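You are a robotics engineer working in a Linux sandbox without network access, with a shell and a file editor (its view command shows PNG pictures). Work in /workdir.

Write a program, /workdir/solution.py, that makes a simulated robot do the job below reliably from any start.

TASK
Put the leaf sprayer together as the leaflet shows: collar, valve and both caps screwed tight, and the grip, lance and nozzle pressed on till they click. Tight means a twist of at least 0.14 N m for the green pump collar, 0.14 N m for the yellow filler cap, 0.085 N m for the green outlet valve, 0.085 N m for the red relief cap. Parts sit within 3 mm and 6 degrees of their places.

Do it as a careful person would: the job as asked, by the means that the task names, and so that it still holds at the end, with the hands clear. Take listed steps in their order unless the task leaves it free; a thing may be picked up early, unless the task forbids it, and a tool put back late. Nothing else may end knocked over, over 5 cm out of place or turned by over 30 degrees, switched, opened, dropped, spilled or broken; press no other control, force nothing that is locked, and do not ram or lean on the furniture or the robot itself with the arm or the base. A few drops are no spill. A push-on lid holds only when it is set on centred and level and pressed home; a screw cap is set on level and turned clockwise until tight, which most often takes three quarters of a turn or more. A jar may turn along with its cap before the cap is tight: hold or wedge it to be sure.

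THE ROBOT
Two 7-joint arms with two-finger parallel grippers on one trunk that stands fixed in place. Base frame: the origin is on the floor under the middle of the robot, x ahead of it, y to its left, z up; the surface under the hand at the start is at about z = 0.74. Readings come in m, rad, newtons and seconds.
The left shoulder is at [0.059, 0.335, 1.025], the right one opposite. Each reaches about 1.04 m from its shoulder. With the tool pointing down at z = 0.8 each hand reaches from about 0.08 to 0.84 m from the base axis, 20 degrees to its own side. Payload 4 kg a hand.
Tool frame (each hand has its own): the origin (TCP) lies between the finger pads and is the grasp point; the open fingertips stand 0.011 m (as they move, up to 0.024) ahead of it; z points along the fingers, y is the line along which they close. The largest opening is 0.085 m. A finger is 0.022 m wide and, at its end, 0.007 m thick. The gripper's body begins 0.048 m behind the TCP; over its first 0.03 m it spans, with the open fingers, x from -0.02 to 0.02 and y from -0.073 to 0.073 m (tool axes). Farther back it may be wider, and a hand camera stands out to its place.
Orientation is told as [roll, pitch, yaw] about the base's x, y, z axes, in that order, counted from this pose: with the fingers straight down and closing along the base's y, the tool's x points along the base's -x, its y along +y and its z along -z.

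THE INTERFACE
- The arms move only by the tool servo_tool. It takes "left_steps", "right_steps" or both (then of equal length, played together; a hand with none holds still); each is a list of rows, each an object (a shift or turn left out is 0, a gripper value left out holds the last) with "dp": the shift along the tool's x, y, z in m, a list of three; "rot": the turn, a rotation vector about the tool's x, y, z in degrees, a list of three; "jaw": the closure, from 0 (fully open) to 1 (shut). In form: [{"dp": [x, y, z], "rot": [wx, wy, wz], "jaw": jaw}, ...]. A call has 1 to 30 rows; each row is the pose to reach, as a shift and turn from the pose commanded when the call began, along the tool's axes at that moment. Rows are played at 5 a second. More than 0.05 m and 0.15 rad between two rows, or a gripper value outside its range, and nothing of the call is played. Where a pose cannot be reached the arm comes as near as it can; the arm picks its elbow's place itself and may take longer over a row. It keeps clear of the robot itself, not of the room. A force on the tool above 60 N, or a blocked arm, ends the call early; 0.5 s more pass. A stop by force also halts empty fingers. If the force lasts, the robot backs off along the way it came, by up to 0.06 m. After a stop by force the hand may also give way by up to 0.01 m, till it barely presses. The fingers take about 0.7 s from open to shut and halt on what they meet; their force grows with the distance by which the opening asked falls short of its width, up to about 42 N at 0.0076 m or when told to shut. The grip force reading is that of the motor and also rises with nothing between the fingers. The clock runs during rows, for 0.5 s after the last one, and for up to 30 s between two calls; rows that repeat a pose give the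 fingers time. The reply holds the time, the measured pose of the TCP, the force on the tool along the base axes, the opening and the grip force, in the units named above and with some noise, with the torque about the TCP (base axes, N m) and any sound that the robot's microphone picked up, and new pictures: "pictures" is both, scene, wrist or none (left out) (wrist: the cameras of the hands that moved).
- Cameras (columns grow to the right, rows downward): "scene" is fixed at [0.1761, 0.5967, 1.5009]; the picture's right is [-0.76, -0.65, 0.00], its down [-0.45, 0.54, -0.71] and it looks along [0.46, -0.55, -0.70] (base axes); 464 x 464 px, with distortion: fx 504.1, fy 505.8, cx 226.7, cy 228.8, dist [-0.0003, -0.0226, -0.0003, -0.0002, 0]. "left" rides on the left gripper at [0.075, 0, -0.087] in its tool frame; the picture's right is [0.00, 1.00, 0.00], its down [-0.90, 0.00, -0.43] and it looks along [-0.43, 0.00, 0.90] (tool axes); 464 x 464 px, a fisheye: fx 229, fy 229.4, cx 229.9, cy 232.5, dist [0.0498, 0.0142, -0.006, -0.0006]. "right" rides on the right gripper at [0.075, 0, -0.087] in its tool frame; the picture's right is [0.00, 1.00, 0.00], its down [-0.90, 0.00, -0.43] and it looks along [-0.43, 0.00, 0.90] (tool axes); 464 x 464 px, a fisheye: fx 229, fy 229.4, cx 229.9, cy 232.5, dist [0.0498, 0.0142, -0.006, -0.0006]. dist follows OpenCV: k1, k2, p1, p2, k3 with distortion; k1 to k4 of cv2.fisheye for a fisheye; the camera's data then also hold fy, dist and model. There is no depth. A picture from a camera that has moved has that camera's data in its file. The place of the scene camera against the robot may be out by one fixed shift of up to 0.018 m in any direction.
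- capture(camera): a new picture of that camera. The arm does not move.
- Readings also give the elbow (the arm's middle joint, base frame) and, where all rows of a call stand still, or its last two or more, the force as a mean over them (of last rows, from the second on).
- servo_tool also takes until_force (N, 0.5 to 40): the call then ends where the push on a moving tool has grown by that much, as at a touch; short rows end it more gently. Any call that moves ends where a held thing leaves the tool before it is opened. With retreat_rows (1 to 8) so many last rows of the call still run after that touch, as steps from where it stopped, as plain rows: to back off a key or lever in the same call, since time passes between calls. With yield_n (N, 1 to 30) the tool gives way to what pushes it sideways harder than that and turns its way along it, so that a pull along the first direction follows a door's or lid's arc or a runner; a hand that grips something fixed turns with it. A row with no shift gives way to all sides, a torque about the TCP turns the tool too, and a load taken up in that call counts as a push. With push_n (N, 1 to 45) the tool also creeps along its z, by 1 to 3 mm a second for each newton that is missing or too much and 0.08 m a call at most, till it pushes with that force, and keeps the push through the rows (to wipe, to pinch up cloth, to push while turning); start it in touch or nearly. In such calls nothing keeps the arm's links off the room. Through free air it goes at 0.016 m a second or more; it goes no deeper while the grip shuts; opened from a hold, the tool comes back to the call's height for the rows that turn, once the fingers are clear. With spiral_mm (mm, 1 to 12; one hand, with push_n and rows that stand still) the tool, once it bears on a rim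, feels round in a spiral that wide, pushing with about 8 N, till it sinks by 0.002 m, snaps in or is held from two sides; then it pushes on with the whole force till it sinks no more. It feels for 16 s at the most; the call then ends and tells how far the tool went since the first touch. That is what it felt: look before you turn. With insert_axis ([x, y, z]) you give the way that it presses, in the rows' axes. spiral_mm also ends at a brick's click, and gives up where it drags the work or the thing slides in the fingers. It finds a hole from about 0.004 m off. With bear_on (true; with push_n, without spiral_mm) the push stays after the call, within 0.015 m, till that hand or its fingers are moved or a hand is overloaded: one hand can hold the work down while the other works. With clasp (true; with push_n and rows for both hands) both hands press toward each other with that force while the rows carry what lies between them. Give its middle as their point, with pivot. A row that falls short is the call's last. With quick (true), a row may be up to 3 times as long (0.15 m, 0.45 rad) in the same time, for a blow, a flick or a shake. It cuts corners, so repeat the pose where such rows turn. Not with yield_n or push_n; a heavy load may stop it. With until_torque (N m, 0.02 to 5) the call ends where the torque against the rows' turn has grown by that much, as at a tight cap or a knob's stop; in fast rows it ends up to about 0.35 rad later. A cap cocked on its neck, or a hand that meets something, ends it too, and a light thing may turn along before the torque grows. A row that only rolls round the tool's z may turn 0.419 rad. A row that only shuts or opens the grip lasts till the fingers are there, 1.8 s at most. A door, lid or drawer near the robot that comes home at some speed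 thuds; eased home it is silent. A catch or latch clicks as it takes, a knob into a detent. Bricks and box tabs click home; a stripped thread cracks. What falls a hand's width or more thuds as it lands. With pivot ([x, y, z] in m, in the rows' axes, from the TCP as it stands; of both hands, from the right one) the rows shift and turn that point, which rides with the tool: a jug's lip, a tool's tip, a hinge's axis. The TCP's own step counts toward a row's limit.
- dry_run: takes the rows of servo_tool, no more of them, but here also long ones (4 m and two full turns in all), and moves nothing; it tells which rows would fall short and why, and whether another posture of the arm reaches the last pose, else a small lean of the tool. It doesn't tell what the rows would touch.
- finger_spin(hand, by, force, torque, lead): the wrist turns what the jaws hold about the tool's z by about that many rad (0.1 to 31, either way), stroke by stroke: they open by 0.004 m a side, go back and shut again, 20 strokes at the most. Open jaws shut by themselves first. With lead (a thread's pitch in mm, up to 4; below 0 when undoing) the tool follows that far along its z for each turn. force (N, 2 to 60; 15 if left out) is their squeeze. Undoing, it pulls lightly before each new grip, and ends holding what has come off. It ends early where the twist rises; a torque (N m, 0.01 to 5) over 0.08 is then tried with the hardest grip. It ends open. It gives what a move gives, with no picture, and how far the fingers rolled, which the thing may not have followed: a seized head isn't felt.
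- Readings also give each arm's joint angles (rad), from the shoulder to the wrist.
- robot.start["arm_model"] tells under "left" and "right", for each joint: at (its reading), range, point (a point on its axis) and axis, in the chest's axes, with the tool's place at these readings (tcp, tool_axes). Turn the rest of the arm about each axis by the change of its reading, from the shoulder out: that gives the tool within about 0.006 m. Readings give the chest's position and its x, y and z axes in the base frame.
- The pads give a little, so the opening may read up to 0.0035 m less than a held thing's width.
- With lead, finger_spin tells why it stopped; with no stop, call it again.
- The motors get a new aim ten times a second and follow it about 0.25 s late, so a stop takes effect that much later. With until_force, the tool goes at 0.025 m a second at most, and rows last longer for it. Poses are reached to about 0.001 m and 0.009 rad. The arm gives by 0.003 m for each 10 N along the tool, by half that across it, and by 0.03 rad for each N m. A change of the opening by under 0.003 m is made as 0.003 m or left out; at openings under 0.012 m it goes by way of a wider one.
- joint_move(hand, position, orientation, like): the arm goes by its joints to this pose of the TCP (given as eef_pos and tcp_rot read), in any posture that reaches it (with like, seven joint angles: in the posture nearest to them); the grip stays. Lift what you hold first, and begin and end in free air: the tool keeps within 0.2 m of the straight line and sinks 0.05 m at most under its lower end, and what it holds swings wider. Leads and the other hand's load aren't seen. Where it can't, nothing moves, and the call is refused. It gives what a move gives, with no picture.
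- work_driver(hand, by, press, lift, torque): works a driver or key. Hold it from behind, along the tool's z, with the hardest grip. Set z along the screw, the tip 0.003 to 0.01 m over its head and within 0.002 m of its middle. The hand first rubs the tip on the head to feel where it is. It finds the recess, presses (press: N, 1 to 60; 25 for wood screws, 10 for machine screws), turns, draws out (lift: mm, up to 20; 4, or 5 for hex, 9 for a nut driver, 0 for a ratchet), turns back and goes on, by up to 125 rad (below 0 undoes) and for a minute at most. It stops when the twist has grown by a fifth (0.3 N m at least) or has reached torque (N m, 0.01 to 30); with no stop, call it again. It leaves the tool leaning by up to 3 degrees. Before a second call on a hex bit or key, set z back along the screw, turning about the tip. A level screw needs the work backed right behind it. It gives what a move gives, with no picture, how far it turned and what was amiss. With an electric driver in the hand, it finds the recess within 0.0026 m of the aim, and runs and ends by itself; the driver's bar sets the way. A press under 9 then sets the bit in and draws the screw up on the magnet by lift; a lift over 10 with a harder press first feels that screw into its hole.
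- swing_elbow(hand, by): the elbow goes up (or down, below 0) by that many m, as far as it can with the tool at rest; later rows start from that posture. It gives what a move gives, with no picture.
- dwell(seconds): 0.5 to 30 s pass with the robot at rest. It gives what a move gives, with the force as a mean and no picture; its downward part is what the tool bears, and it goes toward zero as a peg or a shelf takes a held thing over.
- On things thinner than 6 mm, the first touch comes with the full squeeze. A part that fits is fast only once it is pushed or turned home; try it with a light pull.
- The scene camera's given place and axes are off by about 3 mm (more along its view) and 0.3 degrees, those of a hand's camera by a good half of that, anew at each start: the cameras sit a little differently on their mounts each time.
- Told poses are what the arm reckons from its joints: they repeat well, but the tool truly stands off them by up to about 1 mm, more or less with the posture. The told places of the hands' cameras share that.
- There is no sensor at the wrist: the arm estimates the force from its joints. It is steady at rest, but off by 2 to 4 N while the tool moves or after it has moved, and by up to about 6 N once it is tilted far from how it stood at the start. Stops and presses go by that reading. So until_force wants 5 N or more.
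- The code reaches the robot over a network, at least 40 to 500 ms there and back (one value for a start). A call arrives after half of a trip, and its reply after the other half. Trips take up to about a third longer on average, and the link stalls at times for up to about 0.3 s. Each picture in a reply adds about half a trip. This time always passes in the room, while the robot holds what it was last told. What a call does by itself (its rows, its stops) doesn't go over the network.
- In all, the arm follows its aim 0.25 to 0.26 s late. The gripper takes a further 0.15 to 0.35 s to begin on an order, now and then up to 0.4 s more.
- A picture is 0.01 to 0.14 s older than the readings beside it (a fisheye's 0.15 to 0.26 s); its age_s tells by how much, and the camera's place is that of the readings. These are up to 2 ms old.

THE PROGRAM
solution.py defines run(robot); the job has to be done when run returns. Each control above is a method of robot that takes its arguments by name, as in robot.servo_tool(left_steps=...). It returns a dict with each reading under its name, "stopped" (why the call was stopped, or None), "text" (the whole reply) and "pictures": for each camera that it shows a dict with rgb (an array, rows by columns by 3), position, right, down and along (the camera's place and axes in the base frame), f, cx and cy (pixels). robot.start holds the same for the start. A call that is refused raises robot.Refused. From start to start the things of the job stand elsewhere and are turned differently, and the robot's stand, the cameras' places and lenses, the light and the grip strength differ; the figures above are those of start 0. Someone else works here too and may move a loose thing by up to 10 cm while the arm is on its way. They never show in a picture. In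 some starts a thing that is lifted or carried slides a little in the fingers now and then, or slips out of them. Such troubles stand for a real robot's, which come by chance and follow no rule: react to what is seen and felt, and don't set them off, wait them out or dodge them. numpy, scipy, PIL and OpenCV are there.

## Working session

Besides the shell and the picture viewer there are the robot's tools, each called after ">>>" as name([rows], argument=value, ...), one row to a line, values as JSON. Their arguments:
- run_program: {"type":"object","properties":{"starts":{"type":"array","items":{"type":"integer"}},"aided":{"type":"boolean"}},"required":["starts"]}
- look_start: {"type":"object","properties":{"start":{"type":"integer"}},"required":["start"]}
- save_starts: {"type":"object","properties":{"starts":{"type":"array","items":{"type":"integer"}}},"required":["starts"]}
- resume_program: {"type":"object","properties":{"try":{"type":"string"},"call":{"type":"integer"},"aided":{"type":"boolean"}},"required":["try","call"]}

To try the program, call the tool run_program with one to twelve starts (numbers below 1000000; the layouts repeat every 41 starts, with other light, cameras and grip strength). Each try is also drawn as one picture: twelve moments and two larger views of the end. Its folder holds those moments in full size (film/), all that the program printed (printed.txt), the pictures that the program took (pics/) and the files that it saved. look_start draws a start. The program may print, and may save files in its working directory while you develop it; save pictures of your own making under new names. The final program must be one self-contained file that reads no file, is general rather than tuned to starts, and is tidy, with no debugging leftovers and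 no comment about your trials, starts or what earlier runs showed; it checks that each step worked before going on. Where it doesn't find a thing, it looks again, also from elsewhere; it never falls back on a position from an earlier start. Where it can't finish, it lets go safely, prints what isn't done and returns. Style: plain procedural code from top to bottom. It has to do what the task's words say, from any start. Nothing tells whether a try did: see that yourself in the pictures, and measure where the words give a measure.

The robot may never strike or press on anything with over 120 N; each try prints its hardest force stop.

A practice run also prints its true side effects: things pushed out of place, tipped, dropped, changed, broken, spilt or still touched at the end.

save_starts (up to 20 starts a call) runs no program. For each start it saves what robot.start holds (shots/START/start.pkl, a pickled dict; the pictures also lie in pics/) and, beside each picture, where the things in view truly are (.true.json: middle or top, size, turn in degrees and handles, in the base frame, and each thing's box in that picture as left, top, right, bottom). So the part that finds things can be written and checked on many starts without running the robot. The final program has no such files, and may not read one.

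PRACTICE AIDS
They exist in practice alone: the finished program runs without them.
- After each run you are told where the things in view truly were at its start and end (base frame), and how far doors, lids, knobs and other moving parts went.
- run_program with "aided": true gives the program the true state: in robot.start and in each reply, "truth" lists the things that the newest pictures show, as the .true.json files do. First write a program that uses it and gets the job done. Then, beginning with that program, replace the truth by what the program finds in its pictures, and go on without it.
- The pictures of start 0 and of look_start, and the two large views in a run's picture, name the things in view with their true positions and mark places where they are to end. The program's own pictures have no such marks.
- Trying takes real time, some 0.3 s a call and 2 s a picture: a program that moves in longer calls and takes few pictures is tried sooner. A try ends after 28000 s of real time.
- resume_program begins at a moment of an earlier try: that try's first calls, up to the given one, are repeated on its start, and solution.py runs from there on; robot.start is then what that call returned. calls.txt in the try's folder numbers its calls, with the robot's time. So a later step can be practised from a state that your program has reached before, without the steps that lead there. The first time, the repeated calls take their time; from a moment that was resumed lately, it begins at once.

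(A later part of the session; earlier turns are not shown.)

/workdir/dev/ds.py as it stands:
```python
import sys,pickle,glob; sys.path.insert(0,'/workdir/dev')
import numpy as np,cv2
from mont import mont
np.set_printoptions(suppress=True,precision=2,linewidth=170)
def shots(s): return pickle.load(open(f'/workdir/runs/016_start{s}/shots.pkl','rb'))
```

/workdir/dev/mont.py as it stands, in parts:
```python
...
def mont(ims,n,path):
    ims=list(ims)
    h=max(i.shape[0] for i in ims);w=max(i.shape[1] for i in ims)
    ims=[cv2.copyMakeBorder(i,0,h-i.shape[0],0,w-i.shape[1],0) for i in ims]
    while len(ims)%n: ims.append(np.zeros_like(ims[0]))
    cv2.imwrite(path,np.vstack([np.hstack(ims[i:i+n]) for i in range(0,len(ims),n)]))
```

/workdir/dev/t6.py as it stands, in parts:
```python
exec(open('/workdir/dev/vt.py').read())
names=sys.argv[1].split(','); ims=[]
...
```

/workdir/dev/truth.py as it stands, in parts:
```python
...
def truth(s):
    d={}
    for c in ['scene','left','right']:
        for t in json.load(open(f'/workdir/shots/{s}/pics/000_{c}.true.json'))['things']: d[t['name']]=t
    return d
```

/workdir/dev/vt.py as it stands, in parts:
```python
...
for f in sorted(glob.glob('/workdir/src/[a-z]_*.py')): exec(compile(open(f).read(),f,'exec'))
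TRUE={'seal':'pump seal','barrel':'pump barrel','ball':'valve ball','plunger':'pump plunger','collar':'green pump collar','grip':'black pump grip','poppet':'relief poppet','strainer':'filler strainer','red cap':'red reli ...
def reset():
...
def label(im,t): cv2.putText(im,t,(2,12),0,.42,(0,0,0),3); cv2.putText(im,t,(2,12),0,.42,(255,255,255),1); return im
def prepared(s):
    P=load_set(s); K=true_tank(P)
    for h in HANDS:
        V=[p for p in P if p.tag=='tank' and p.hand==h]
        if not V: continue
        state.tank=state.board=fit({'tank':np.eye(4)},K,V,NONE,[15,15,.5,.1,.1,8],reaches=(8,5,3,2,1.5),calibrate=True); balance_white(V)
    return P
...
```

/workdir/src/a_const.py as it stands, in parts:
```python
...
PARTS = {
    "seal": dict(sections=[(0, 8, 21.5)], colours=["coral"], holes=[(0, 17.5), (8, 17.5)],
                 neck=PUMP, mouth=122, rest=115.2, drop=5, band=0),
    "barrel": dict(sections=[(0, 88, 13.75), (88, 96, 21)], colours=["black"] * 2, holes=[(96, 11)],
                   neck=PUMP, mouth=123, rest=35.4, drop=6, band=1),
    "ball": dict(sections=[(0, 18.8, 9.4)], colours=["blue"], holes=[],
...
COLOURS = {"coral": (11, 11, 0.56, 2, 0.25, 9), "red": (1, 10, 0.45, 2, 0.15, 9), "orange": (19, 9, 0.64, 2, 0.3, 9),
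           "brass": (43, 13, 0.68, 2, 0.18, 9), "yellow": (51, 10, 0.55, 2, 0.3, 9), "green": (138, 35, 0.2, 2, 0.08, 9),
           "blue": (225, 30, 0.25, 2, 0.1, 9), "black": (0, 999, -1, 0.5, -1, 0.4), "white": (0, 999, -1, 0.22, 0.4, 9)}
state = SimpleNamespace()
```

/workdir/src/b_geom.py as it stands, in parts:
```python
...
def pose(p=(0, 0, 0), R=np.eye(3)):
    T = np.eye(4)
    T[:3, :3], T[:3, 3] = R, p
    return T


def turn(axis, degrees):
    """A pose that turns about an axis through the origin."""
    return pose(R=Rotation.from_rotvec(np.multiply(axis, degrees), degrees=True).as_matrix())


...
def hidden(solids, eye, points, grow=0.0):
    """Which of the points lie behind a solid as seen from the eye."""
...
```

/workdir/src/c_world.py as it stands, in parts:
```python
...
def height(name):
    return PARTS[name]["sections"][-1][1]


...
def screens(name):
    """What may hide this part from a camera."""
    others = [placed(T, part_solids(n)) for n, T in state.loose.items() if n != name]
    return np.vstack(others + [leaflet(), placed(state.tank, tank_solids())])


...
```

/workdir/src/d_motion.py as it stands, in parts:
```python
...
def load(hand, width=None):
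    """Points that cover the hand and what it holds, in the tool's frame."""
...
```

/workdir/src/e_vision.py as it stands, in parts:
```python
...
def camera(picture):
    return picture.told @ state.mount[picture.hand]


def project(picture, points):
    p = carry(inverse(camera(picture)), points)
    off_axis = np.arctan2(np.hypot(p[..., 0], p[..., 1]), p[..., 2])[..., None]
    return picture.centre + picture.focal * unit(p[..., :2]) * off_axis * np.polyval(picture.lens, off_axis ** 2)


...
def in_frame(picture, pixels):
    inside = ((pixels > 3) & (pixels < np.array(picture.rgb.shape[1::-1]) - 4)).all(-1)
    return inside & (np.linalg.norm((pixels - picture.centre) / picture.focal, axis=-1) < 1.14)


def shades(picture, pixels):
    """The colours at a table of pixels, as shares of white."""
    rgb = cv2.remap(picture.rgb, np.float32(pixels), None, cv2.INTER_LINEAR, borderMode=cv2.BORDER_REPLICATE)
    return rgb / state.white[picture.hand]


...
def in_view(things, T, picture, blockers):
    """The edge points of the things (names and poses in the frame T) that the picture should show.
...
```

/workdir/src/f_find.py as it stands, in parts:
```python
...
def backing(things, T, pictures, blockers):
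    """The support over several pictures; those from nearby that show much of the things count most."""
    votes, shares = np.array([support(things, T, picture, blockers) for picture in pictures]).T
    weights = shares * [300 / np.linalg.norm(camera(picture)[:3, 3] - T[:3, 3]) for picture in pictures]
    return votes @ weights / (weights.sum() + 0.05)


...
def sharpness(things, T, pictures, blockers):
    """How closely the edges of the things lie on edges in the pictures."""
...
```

View /workdir/pics/m.png

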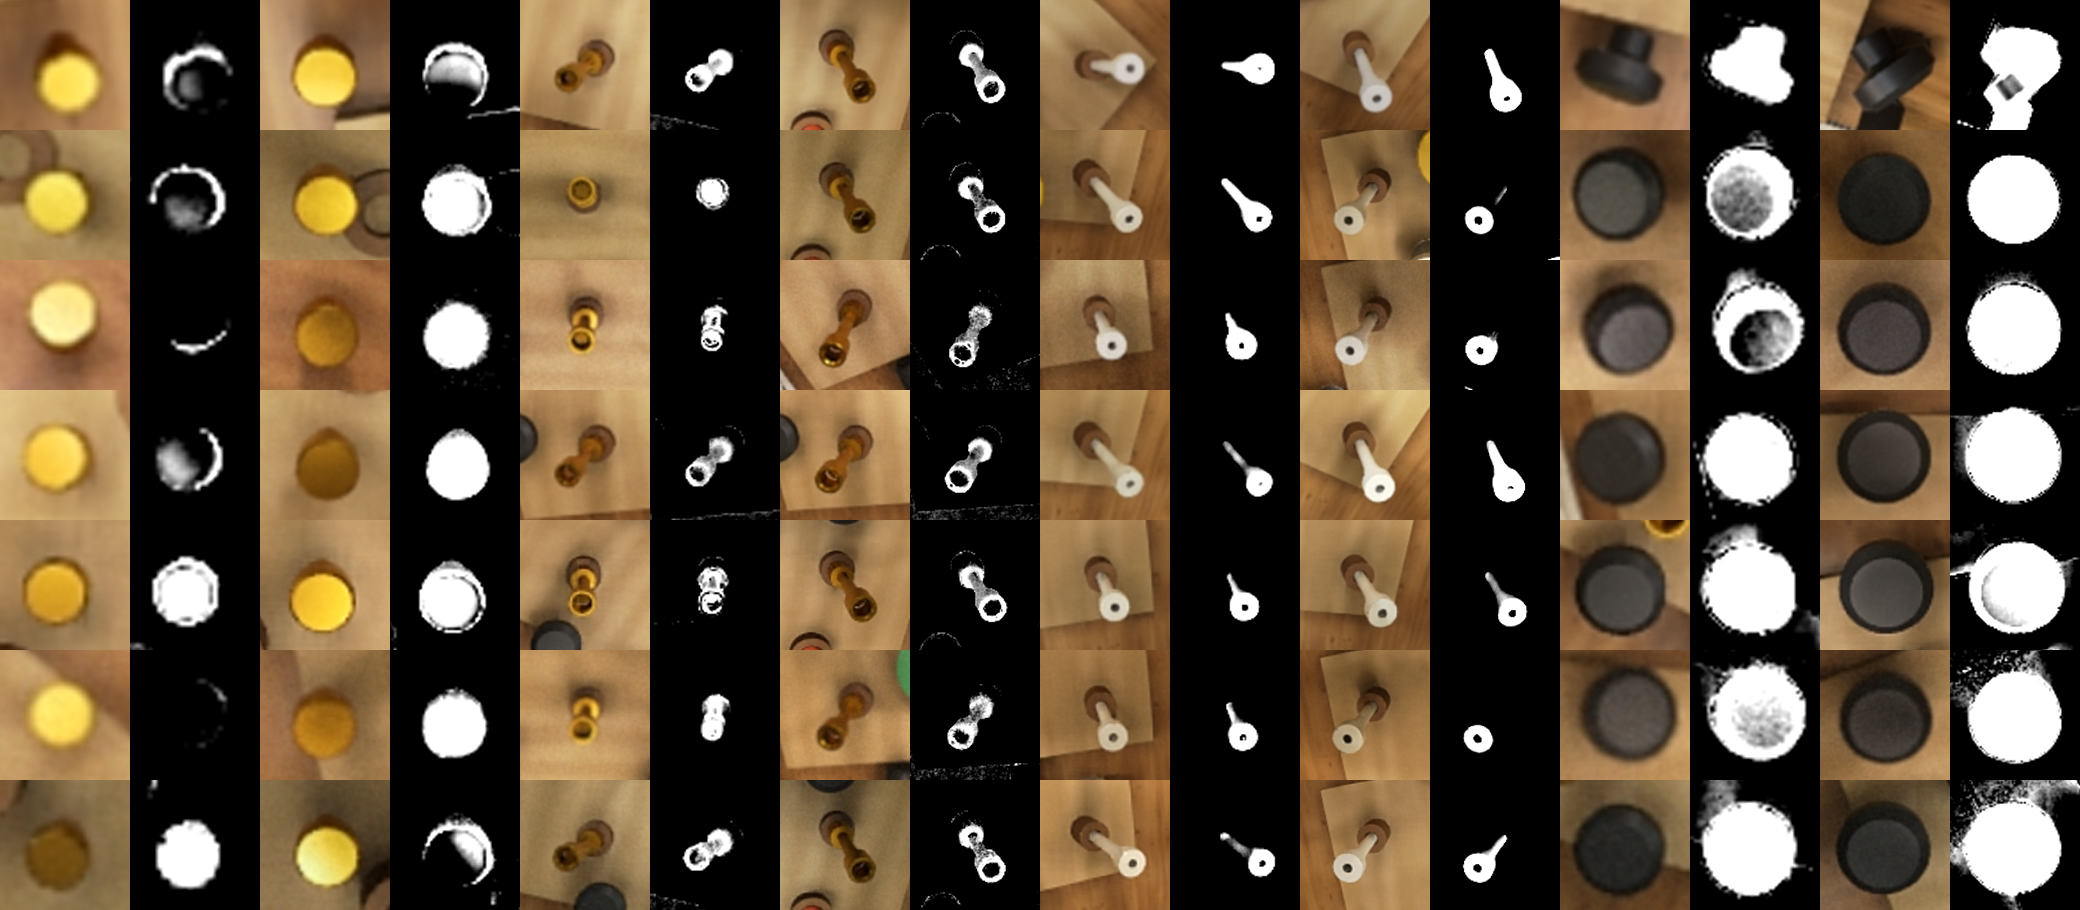

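```bash
cd /workdir && cat > dev/t7.py <<'E'
exec(open('/workdir/dev/vt.py').read())
COLOURS['white']=(0,999,-1,.28,.4,9); COLOURS['black']=(0,999,-1,.35,-1,.52); COLOURS['brass']=(47,17,.55,2,.18,9)
REF={}; IN={}; OUT=[]
for s in (0,7,9,12,18,19,26,29):
    P=prepared(s); REF[s]={}
    for n in PARTS:
        Ps=[p for p in P if TRUE[n] in p.truth]
        if not Ps: continue
        t=Ps[-1].truth[TRUE[n]]; c=np.array(t['centre'])*1000
        Ps=[p for p in Ps if np.abs(np.array(p.truth[TRUE[n]]['centre'])*1000-c).max()<2 and p.tag!='start']
        V=sorted(Ps,key=lambda p:np.linalg.norm(camera(p)[:3,3]-c)+(0 if p.tag==n else 100))[:3]
        if not V: continue
        tl=0 if n=='ball' else t['tilt']; tl=180-tl if n=='seal' and tl>90 else tl
        H=[pose(c)@turn(Z,a)@turn(Y,tl)@turn(Z,b)@pose([-7*(n=='nozzle'),0,-height(n)/2]) for a in (range(0,360,20) if 3<tl<177 or n=='nozzle' else [0]) for b in ((79,-79) if n=='nozzle' and tl>30 else [0])]
        th={n:np.eye(4)}; B=screens(n)
        H=sorted(H,key=lambda T:-backing(th,T,V,B))[:3]
        H=[fit(th,T,V,B,[2,2,1,8,8,10] if 3<tl<177 else [2,2,1,.5,.5,10],pose(c),(4,3,2,1.5)) for T in H]
        REF[s][n]=max(H,key=lambda T:sharpness(th,T,V,B)); REF[s][n+' pics']=[P.index(p) for p in Ps]
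    state.loose={n:T for n,T in REF[s].items() if n in PARTS}
    for n,T in state.loose.items():
        for i in REF[s][n+' pics']:
            p=P[i]
            if np.linalg.norm(camera(p)[:3,3]-T[:3,3])>380: continue
            _,px,nm,k,sh=in_view({n:np.eye(4)},T,p,screens(n))
            if sh<.7: continue
            for c in set(k)&set(COLOURS):
                IN.setdefault(c,[]).append(shades(p,px[k==c][:,None]-nm[k==c][:,None]*np.array([1.5,2,3]+([] if n in('seal','lance','dip tube') else [4,6]))[:,None][:2 if n=='seal' else 9]).reshape(-1,3))
    for p in P[2:]:
        g=np.c_[np.random.uniform(330,900,1500),np.random.uniform(-520,480,1500)+0,np.full(1500,745.)]
        g[:400,:2]=np.array([T[:2,3] for T in state.loose.values()])[np.random.randint(len(state.loose),size=400)]+np.random.randn(400,2)*16
        g=g[(g[:,1]>state.tank[1,3]-440)&(g[:,0]<state.tank[0,3]+170)]
        e=camera(p)[:3,3]; px=project(p,g); ok=in_frame(p,px)&~hidden(np.vstack([p.hands,screens(None)]),e,g,4)&(np.linalg.norm(g-e,axis=1)<420)
        if ok.any() and len(state.loose)==15: OUT.append(shades(p,px[ok][None])[0])
pickle.dump((REF,{c:np.vstack(v) for c,v in IN.items()},np.vstack(OUT)),open('/workdir/dev/ref.pkl','wb'))
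E
python3 dev/t7.py && cat > dev/t8.py <<'E'
exec(open('/workdir/dev/vt.py').read())
REF,IN,OUT=pickle.load(open('/workdir/dev/ref.pkl','rb'))
hsv=lambda a: cv2.cvtColor(np.float32(a[None]),cv2.COLOR_RGB2HSV)[0]
ims=[]; O=hsv(OUT); print(len(O))
for c,v in IN.items():
    I=hsv(v); h0=-20 if c not in('green','blue') else {'green':90,'blue':180}[c]
    for ax in (0,1):
        def H(a):
            x=((a[:,0]-h0)%360)/100 if ax==0 else a[:,2]/1.4
            h=np.histogram2d(a[:,1],x,bins=100,range=[[0,1],[0,1]])[0]; return np.clip(np.log1p(h/len(a)*30000)/5,0,1)
        im=cv2.resize(np.uint8(255*np.dstack([H(O),H(I),H(O)])),(300,300),interpolation=0)
        im[::30,:]//=2; im[::30,:]+=50; im[:,::30]//=2; im[:,::30]+=50; im[:,0]=255; im[0]=255
        ims.append(label(im,c+(' H from %d by 10'%h0 if ax==0 else ' V by .14')))
mont(ims,6,'pics/m.png')
E
python3 dev/t8.py
```

```text
Traceback (most recent call last):
  File "/workdir/dev/t7.py", line 18, in <module>
    REF[s][n]=max(H,key=lambda T:sharpness(th,T,V,B)); REF[s][n+' pics']=[P.index(p) for p in Ps]
                                                                          ~~~~~~~^^^
ValueError: The truth value of an array with more than one element is ambiguous. Use a.any() or a.all()
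python3.13: can't open file '/workdir/dev/t8.py': [Errno 2] No such file or directory
```

View /workdir/pics/m.png

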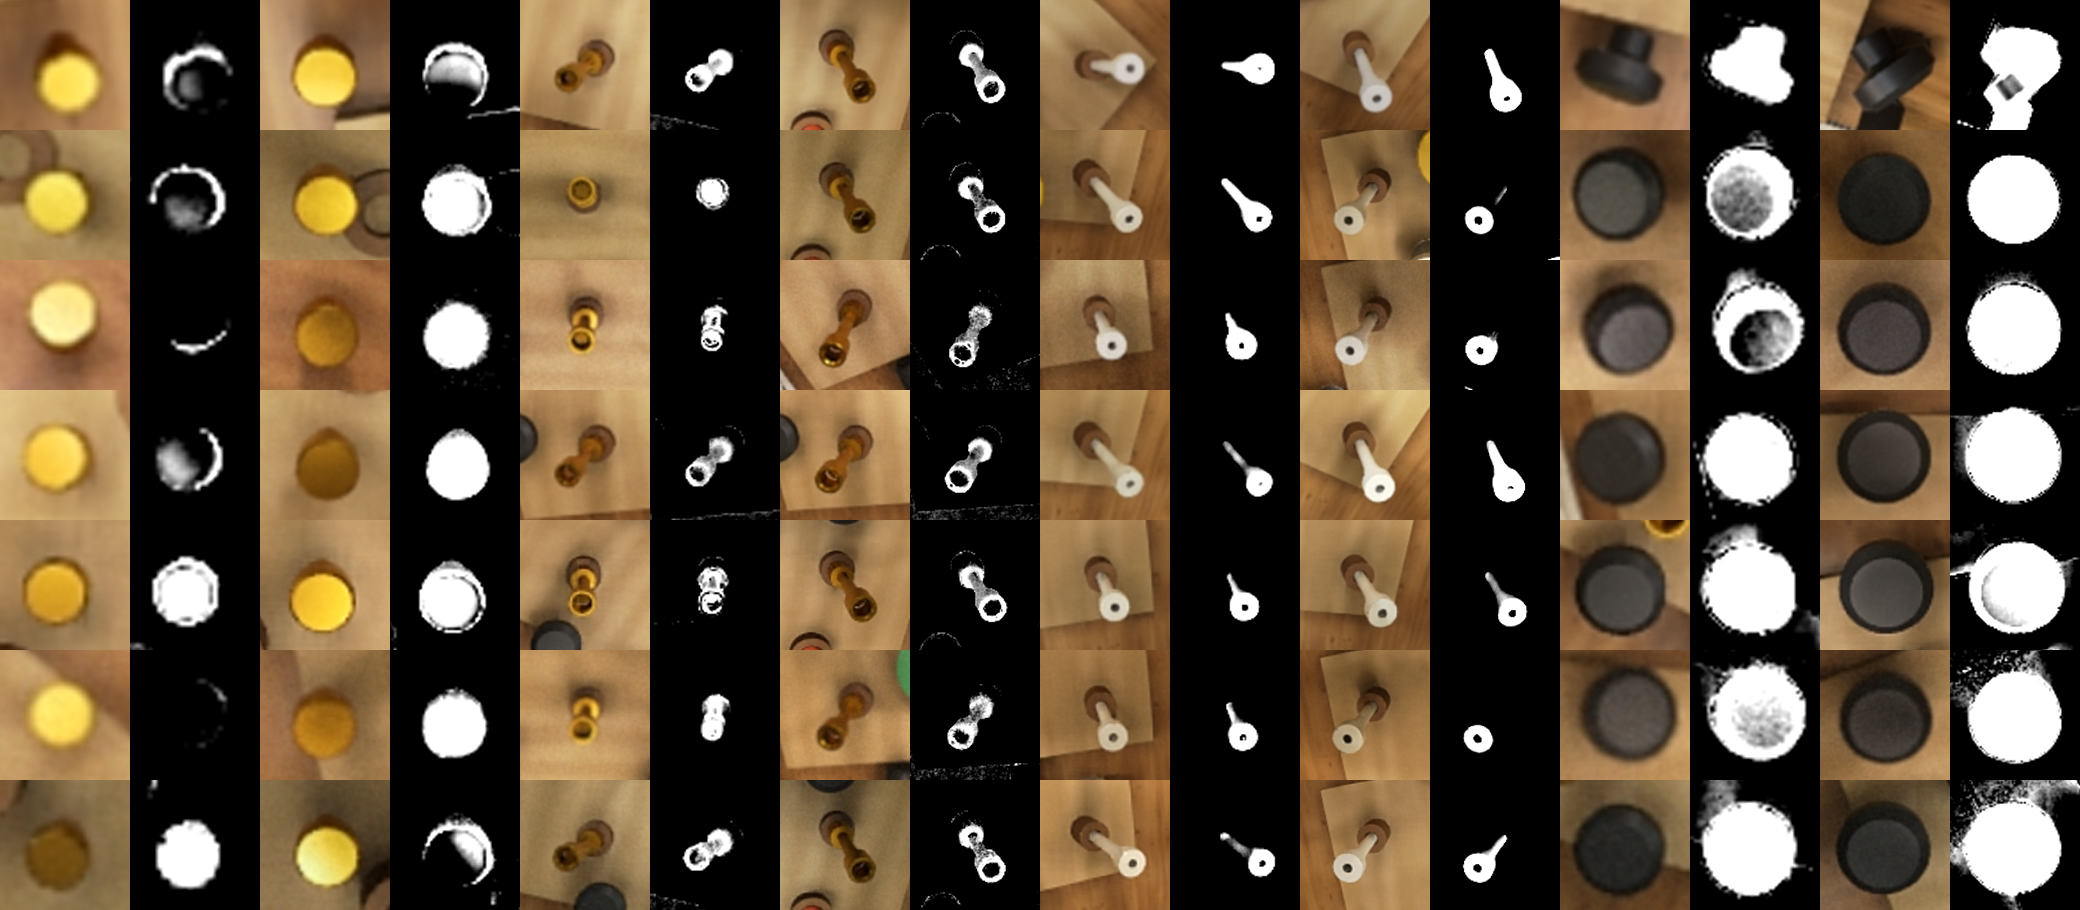

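```bash
cd /workdir && sed -i 's/\[P.index(p) for p in Ps\]/[i for i,q in enumerate(P) if any(q is p for p in Ps)]/' dev/t7.py && cat > dev/t8.py <<'E'
exec(open('/workdir/dev/vt.py').read())
REF,IN,OUT=pickle.load(open('/workdir/dev/ref.pkl','rb'))
hsv=lambda a: cv2.cvtColor(np.float32(a[None]),cv2.COLOR_RGB2HSV)[0]
ims=[]; O=hsv(OUT); print(len(O))
for c,v in IN.items():
    I=hsv(v); h0=-20 if c not in('green','blue') else {'green':90,'blue':180}[c]
    for ax in (0,1):
        def H(a):
            x=((a[:,0]-h0)%360)/100 if ax==0 else a[:,2]/1.4
            h=np.histogram2d(a[:,1],x,bins=100,range=[[0,1],[0,1]])[0]; return np.clip(np.log1p(h/len(a)*30000)/5,0,1)
        im=cv2.resize(np.uint8(255*np.dstack([H(O),H(I),H(O)])),(300,300),interpolation=0)
        im[::30,:]//=2; im[::30,:]+=50; im[:,::30]//=2; im[:,::30]+=50; im[:,0]=255; im[0]=255
        ims.append(label(im,c+(' H from %d by 10'%h0 if ax==0 else ' V by .14')))
mont(ims,6,'pics/m2.png')
E
python3 dev/t7.py && python3 dev/t8.py
```

```text
79764
```

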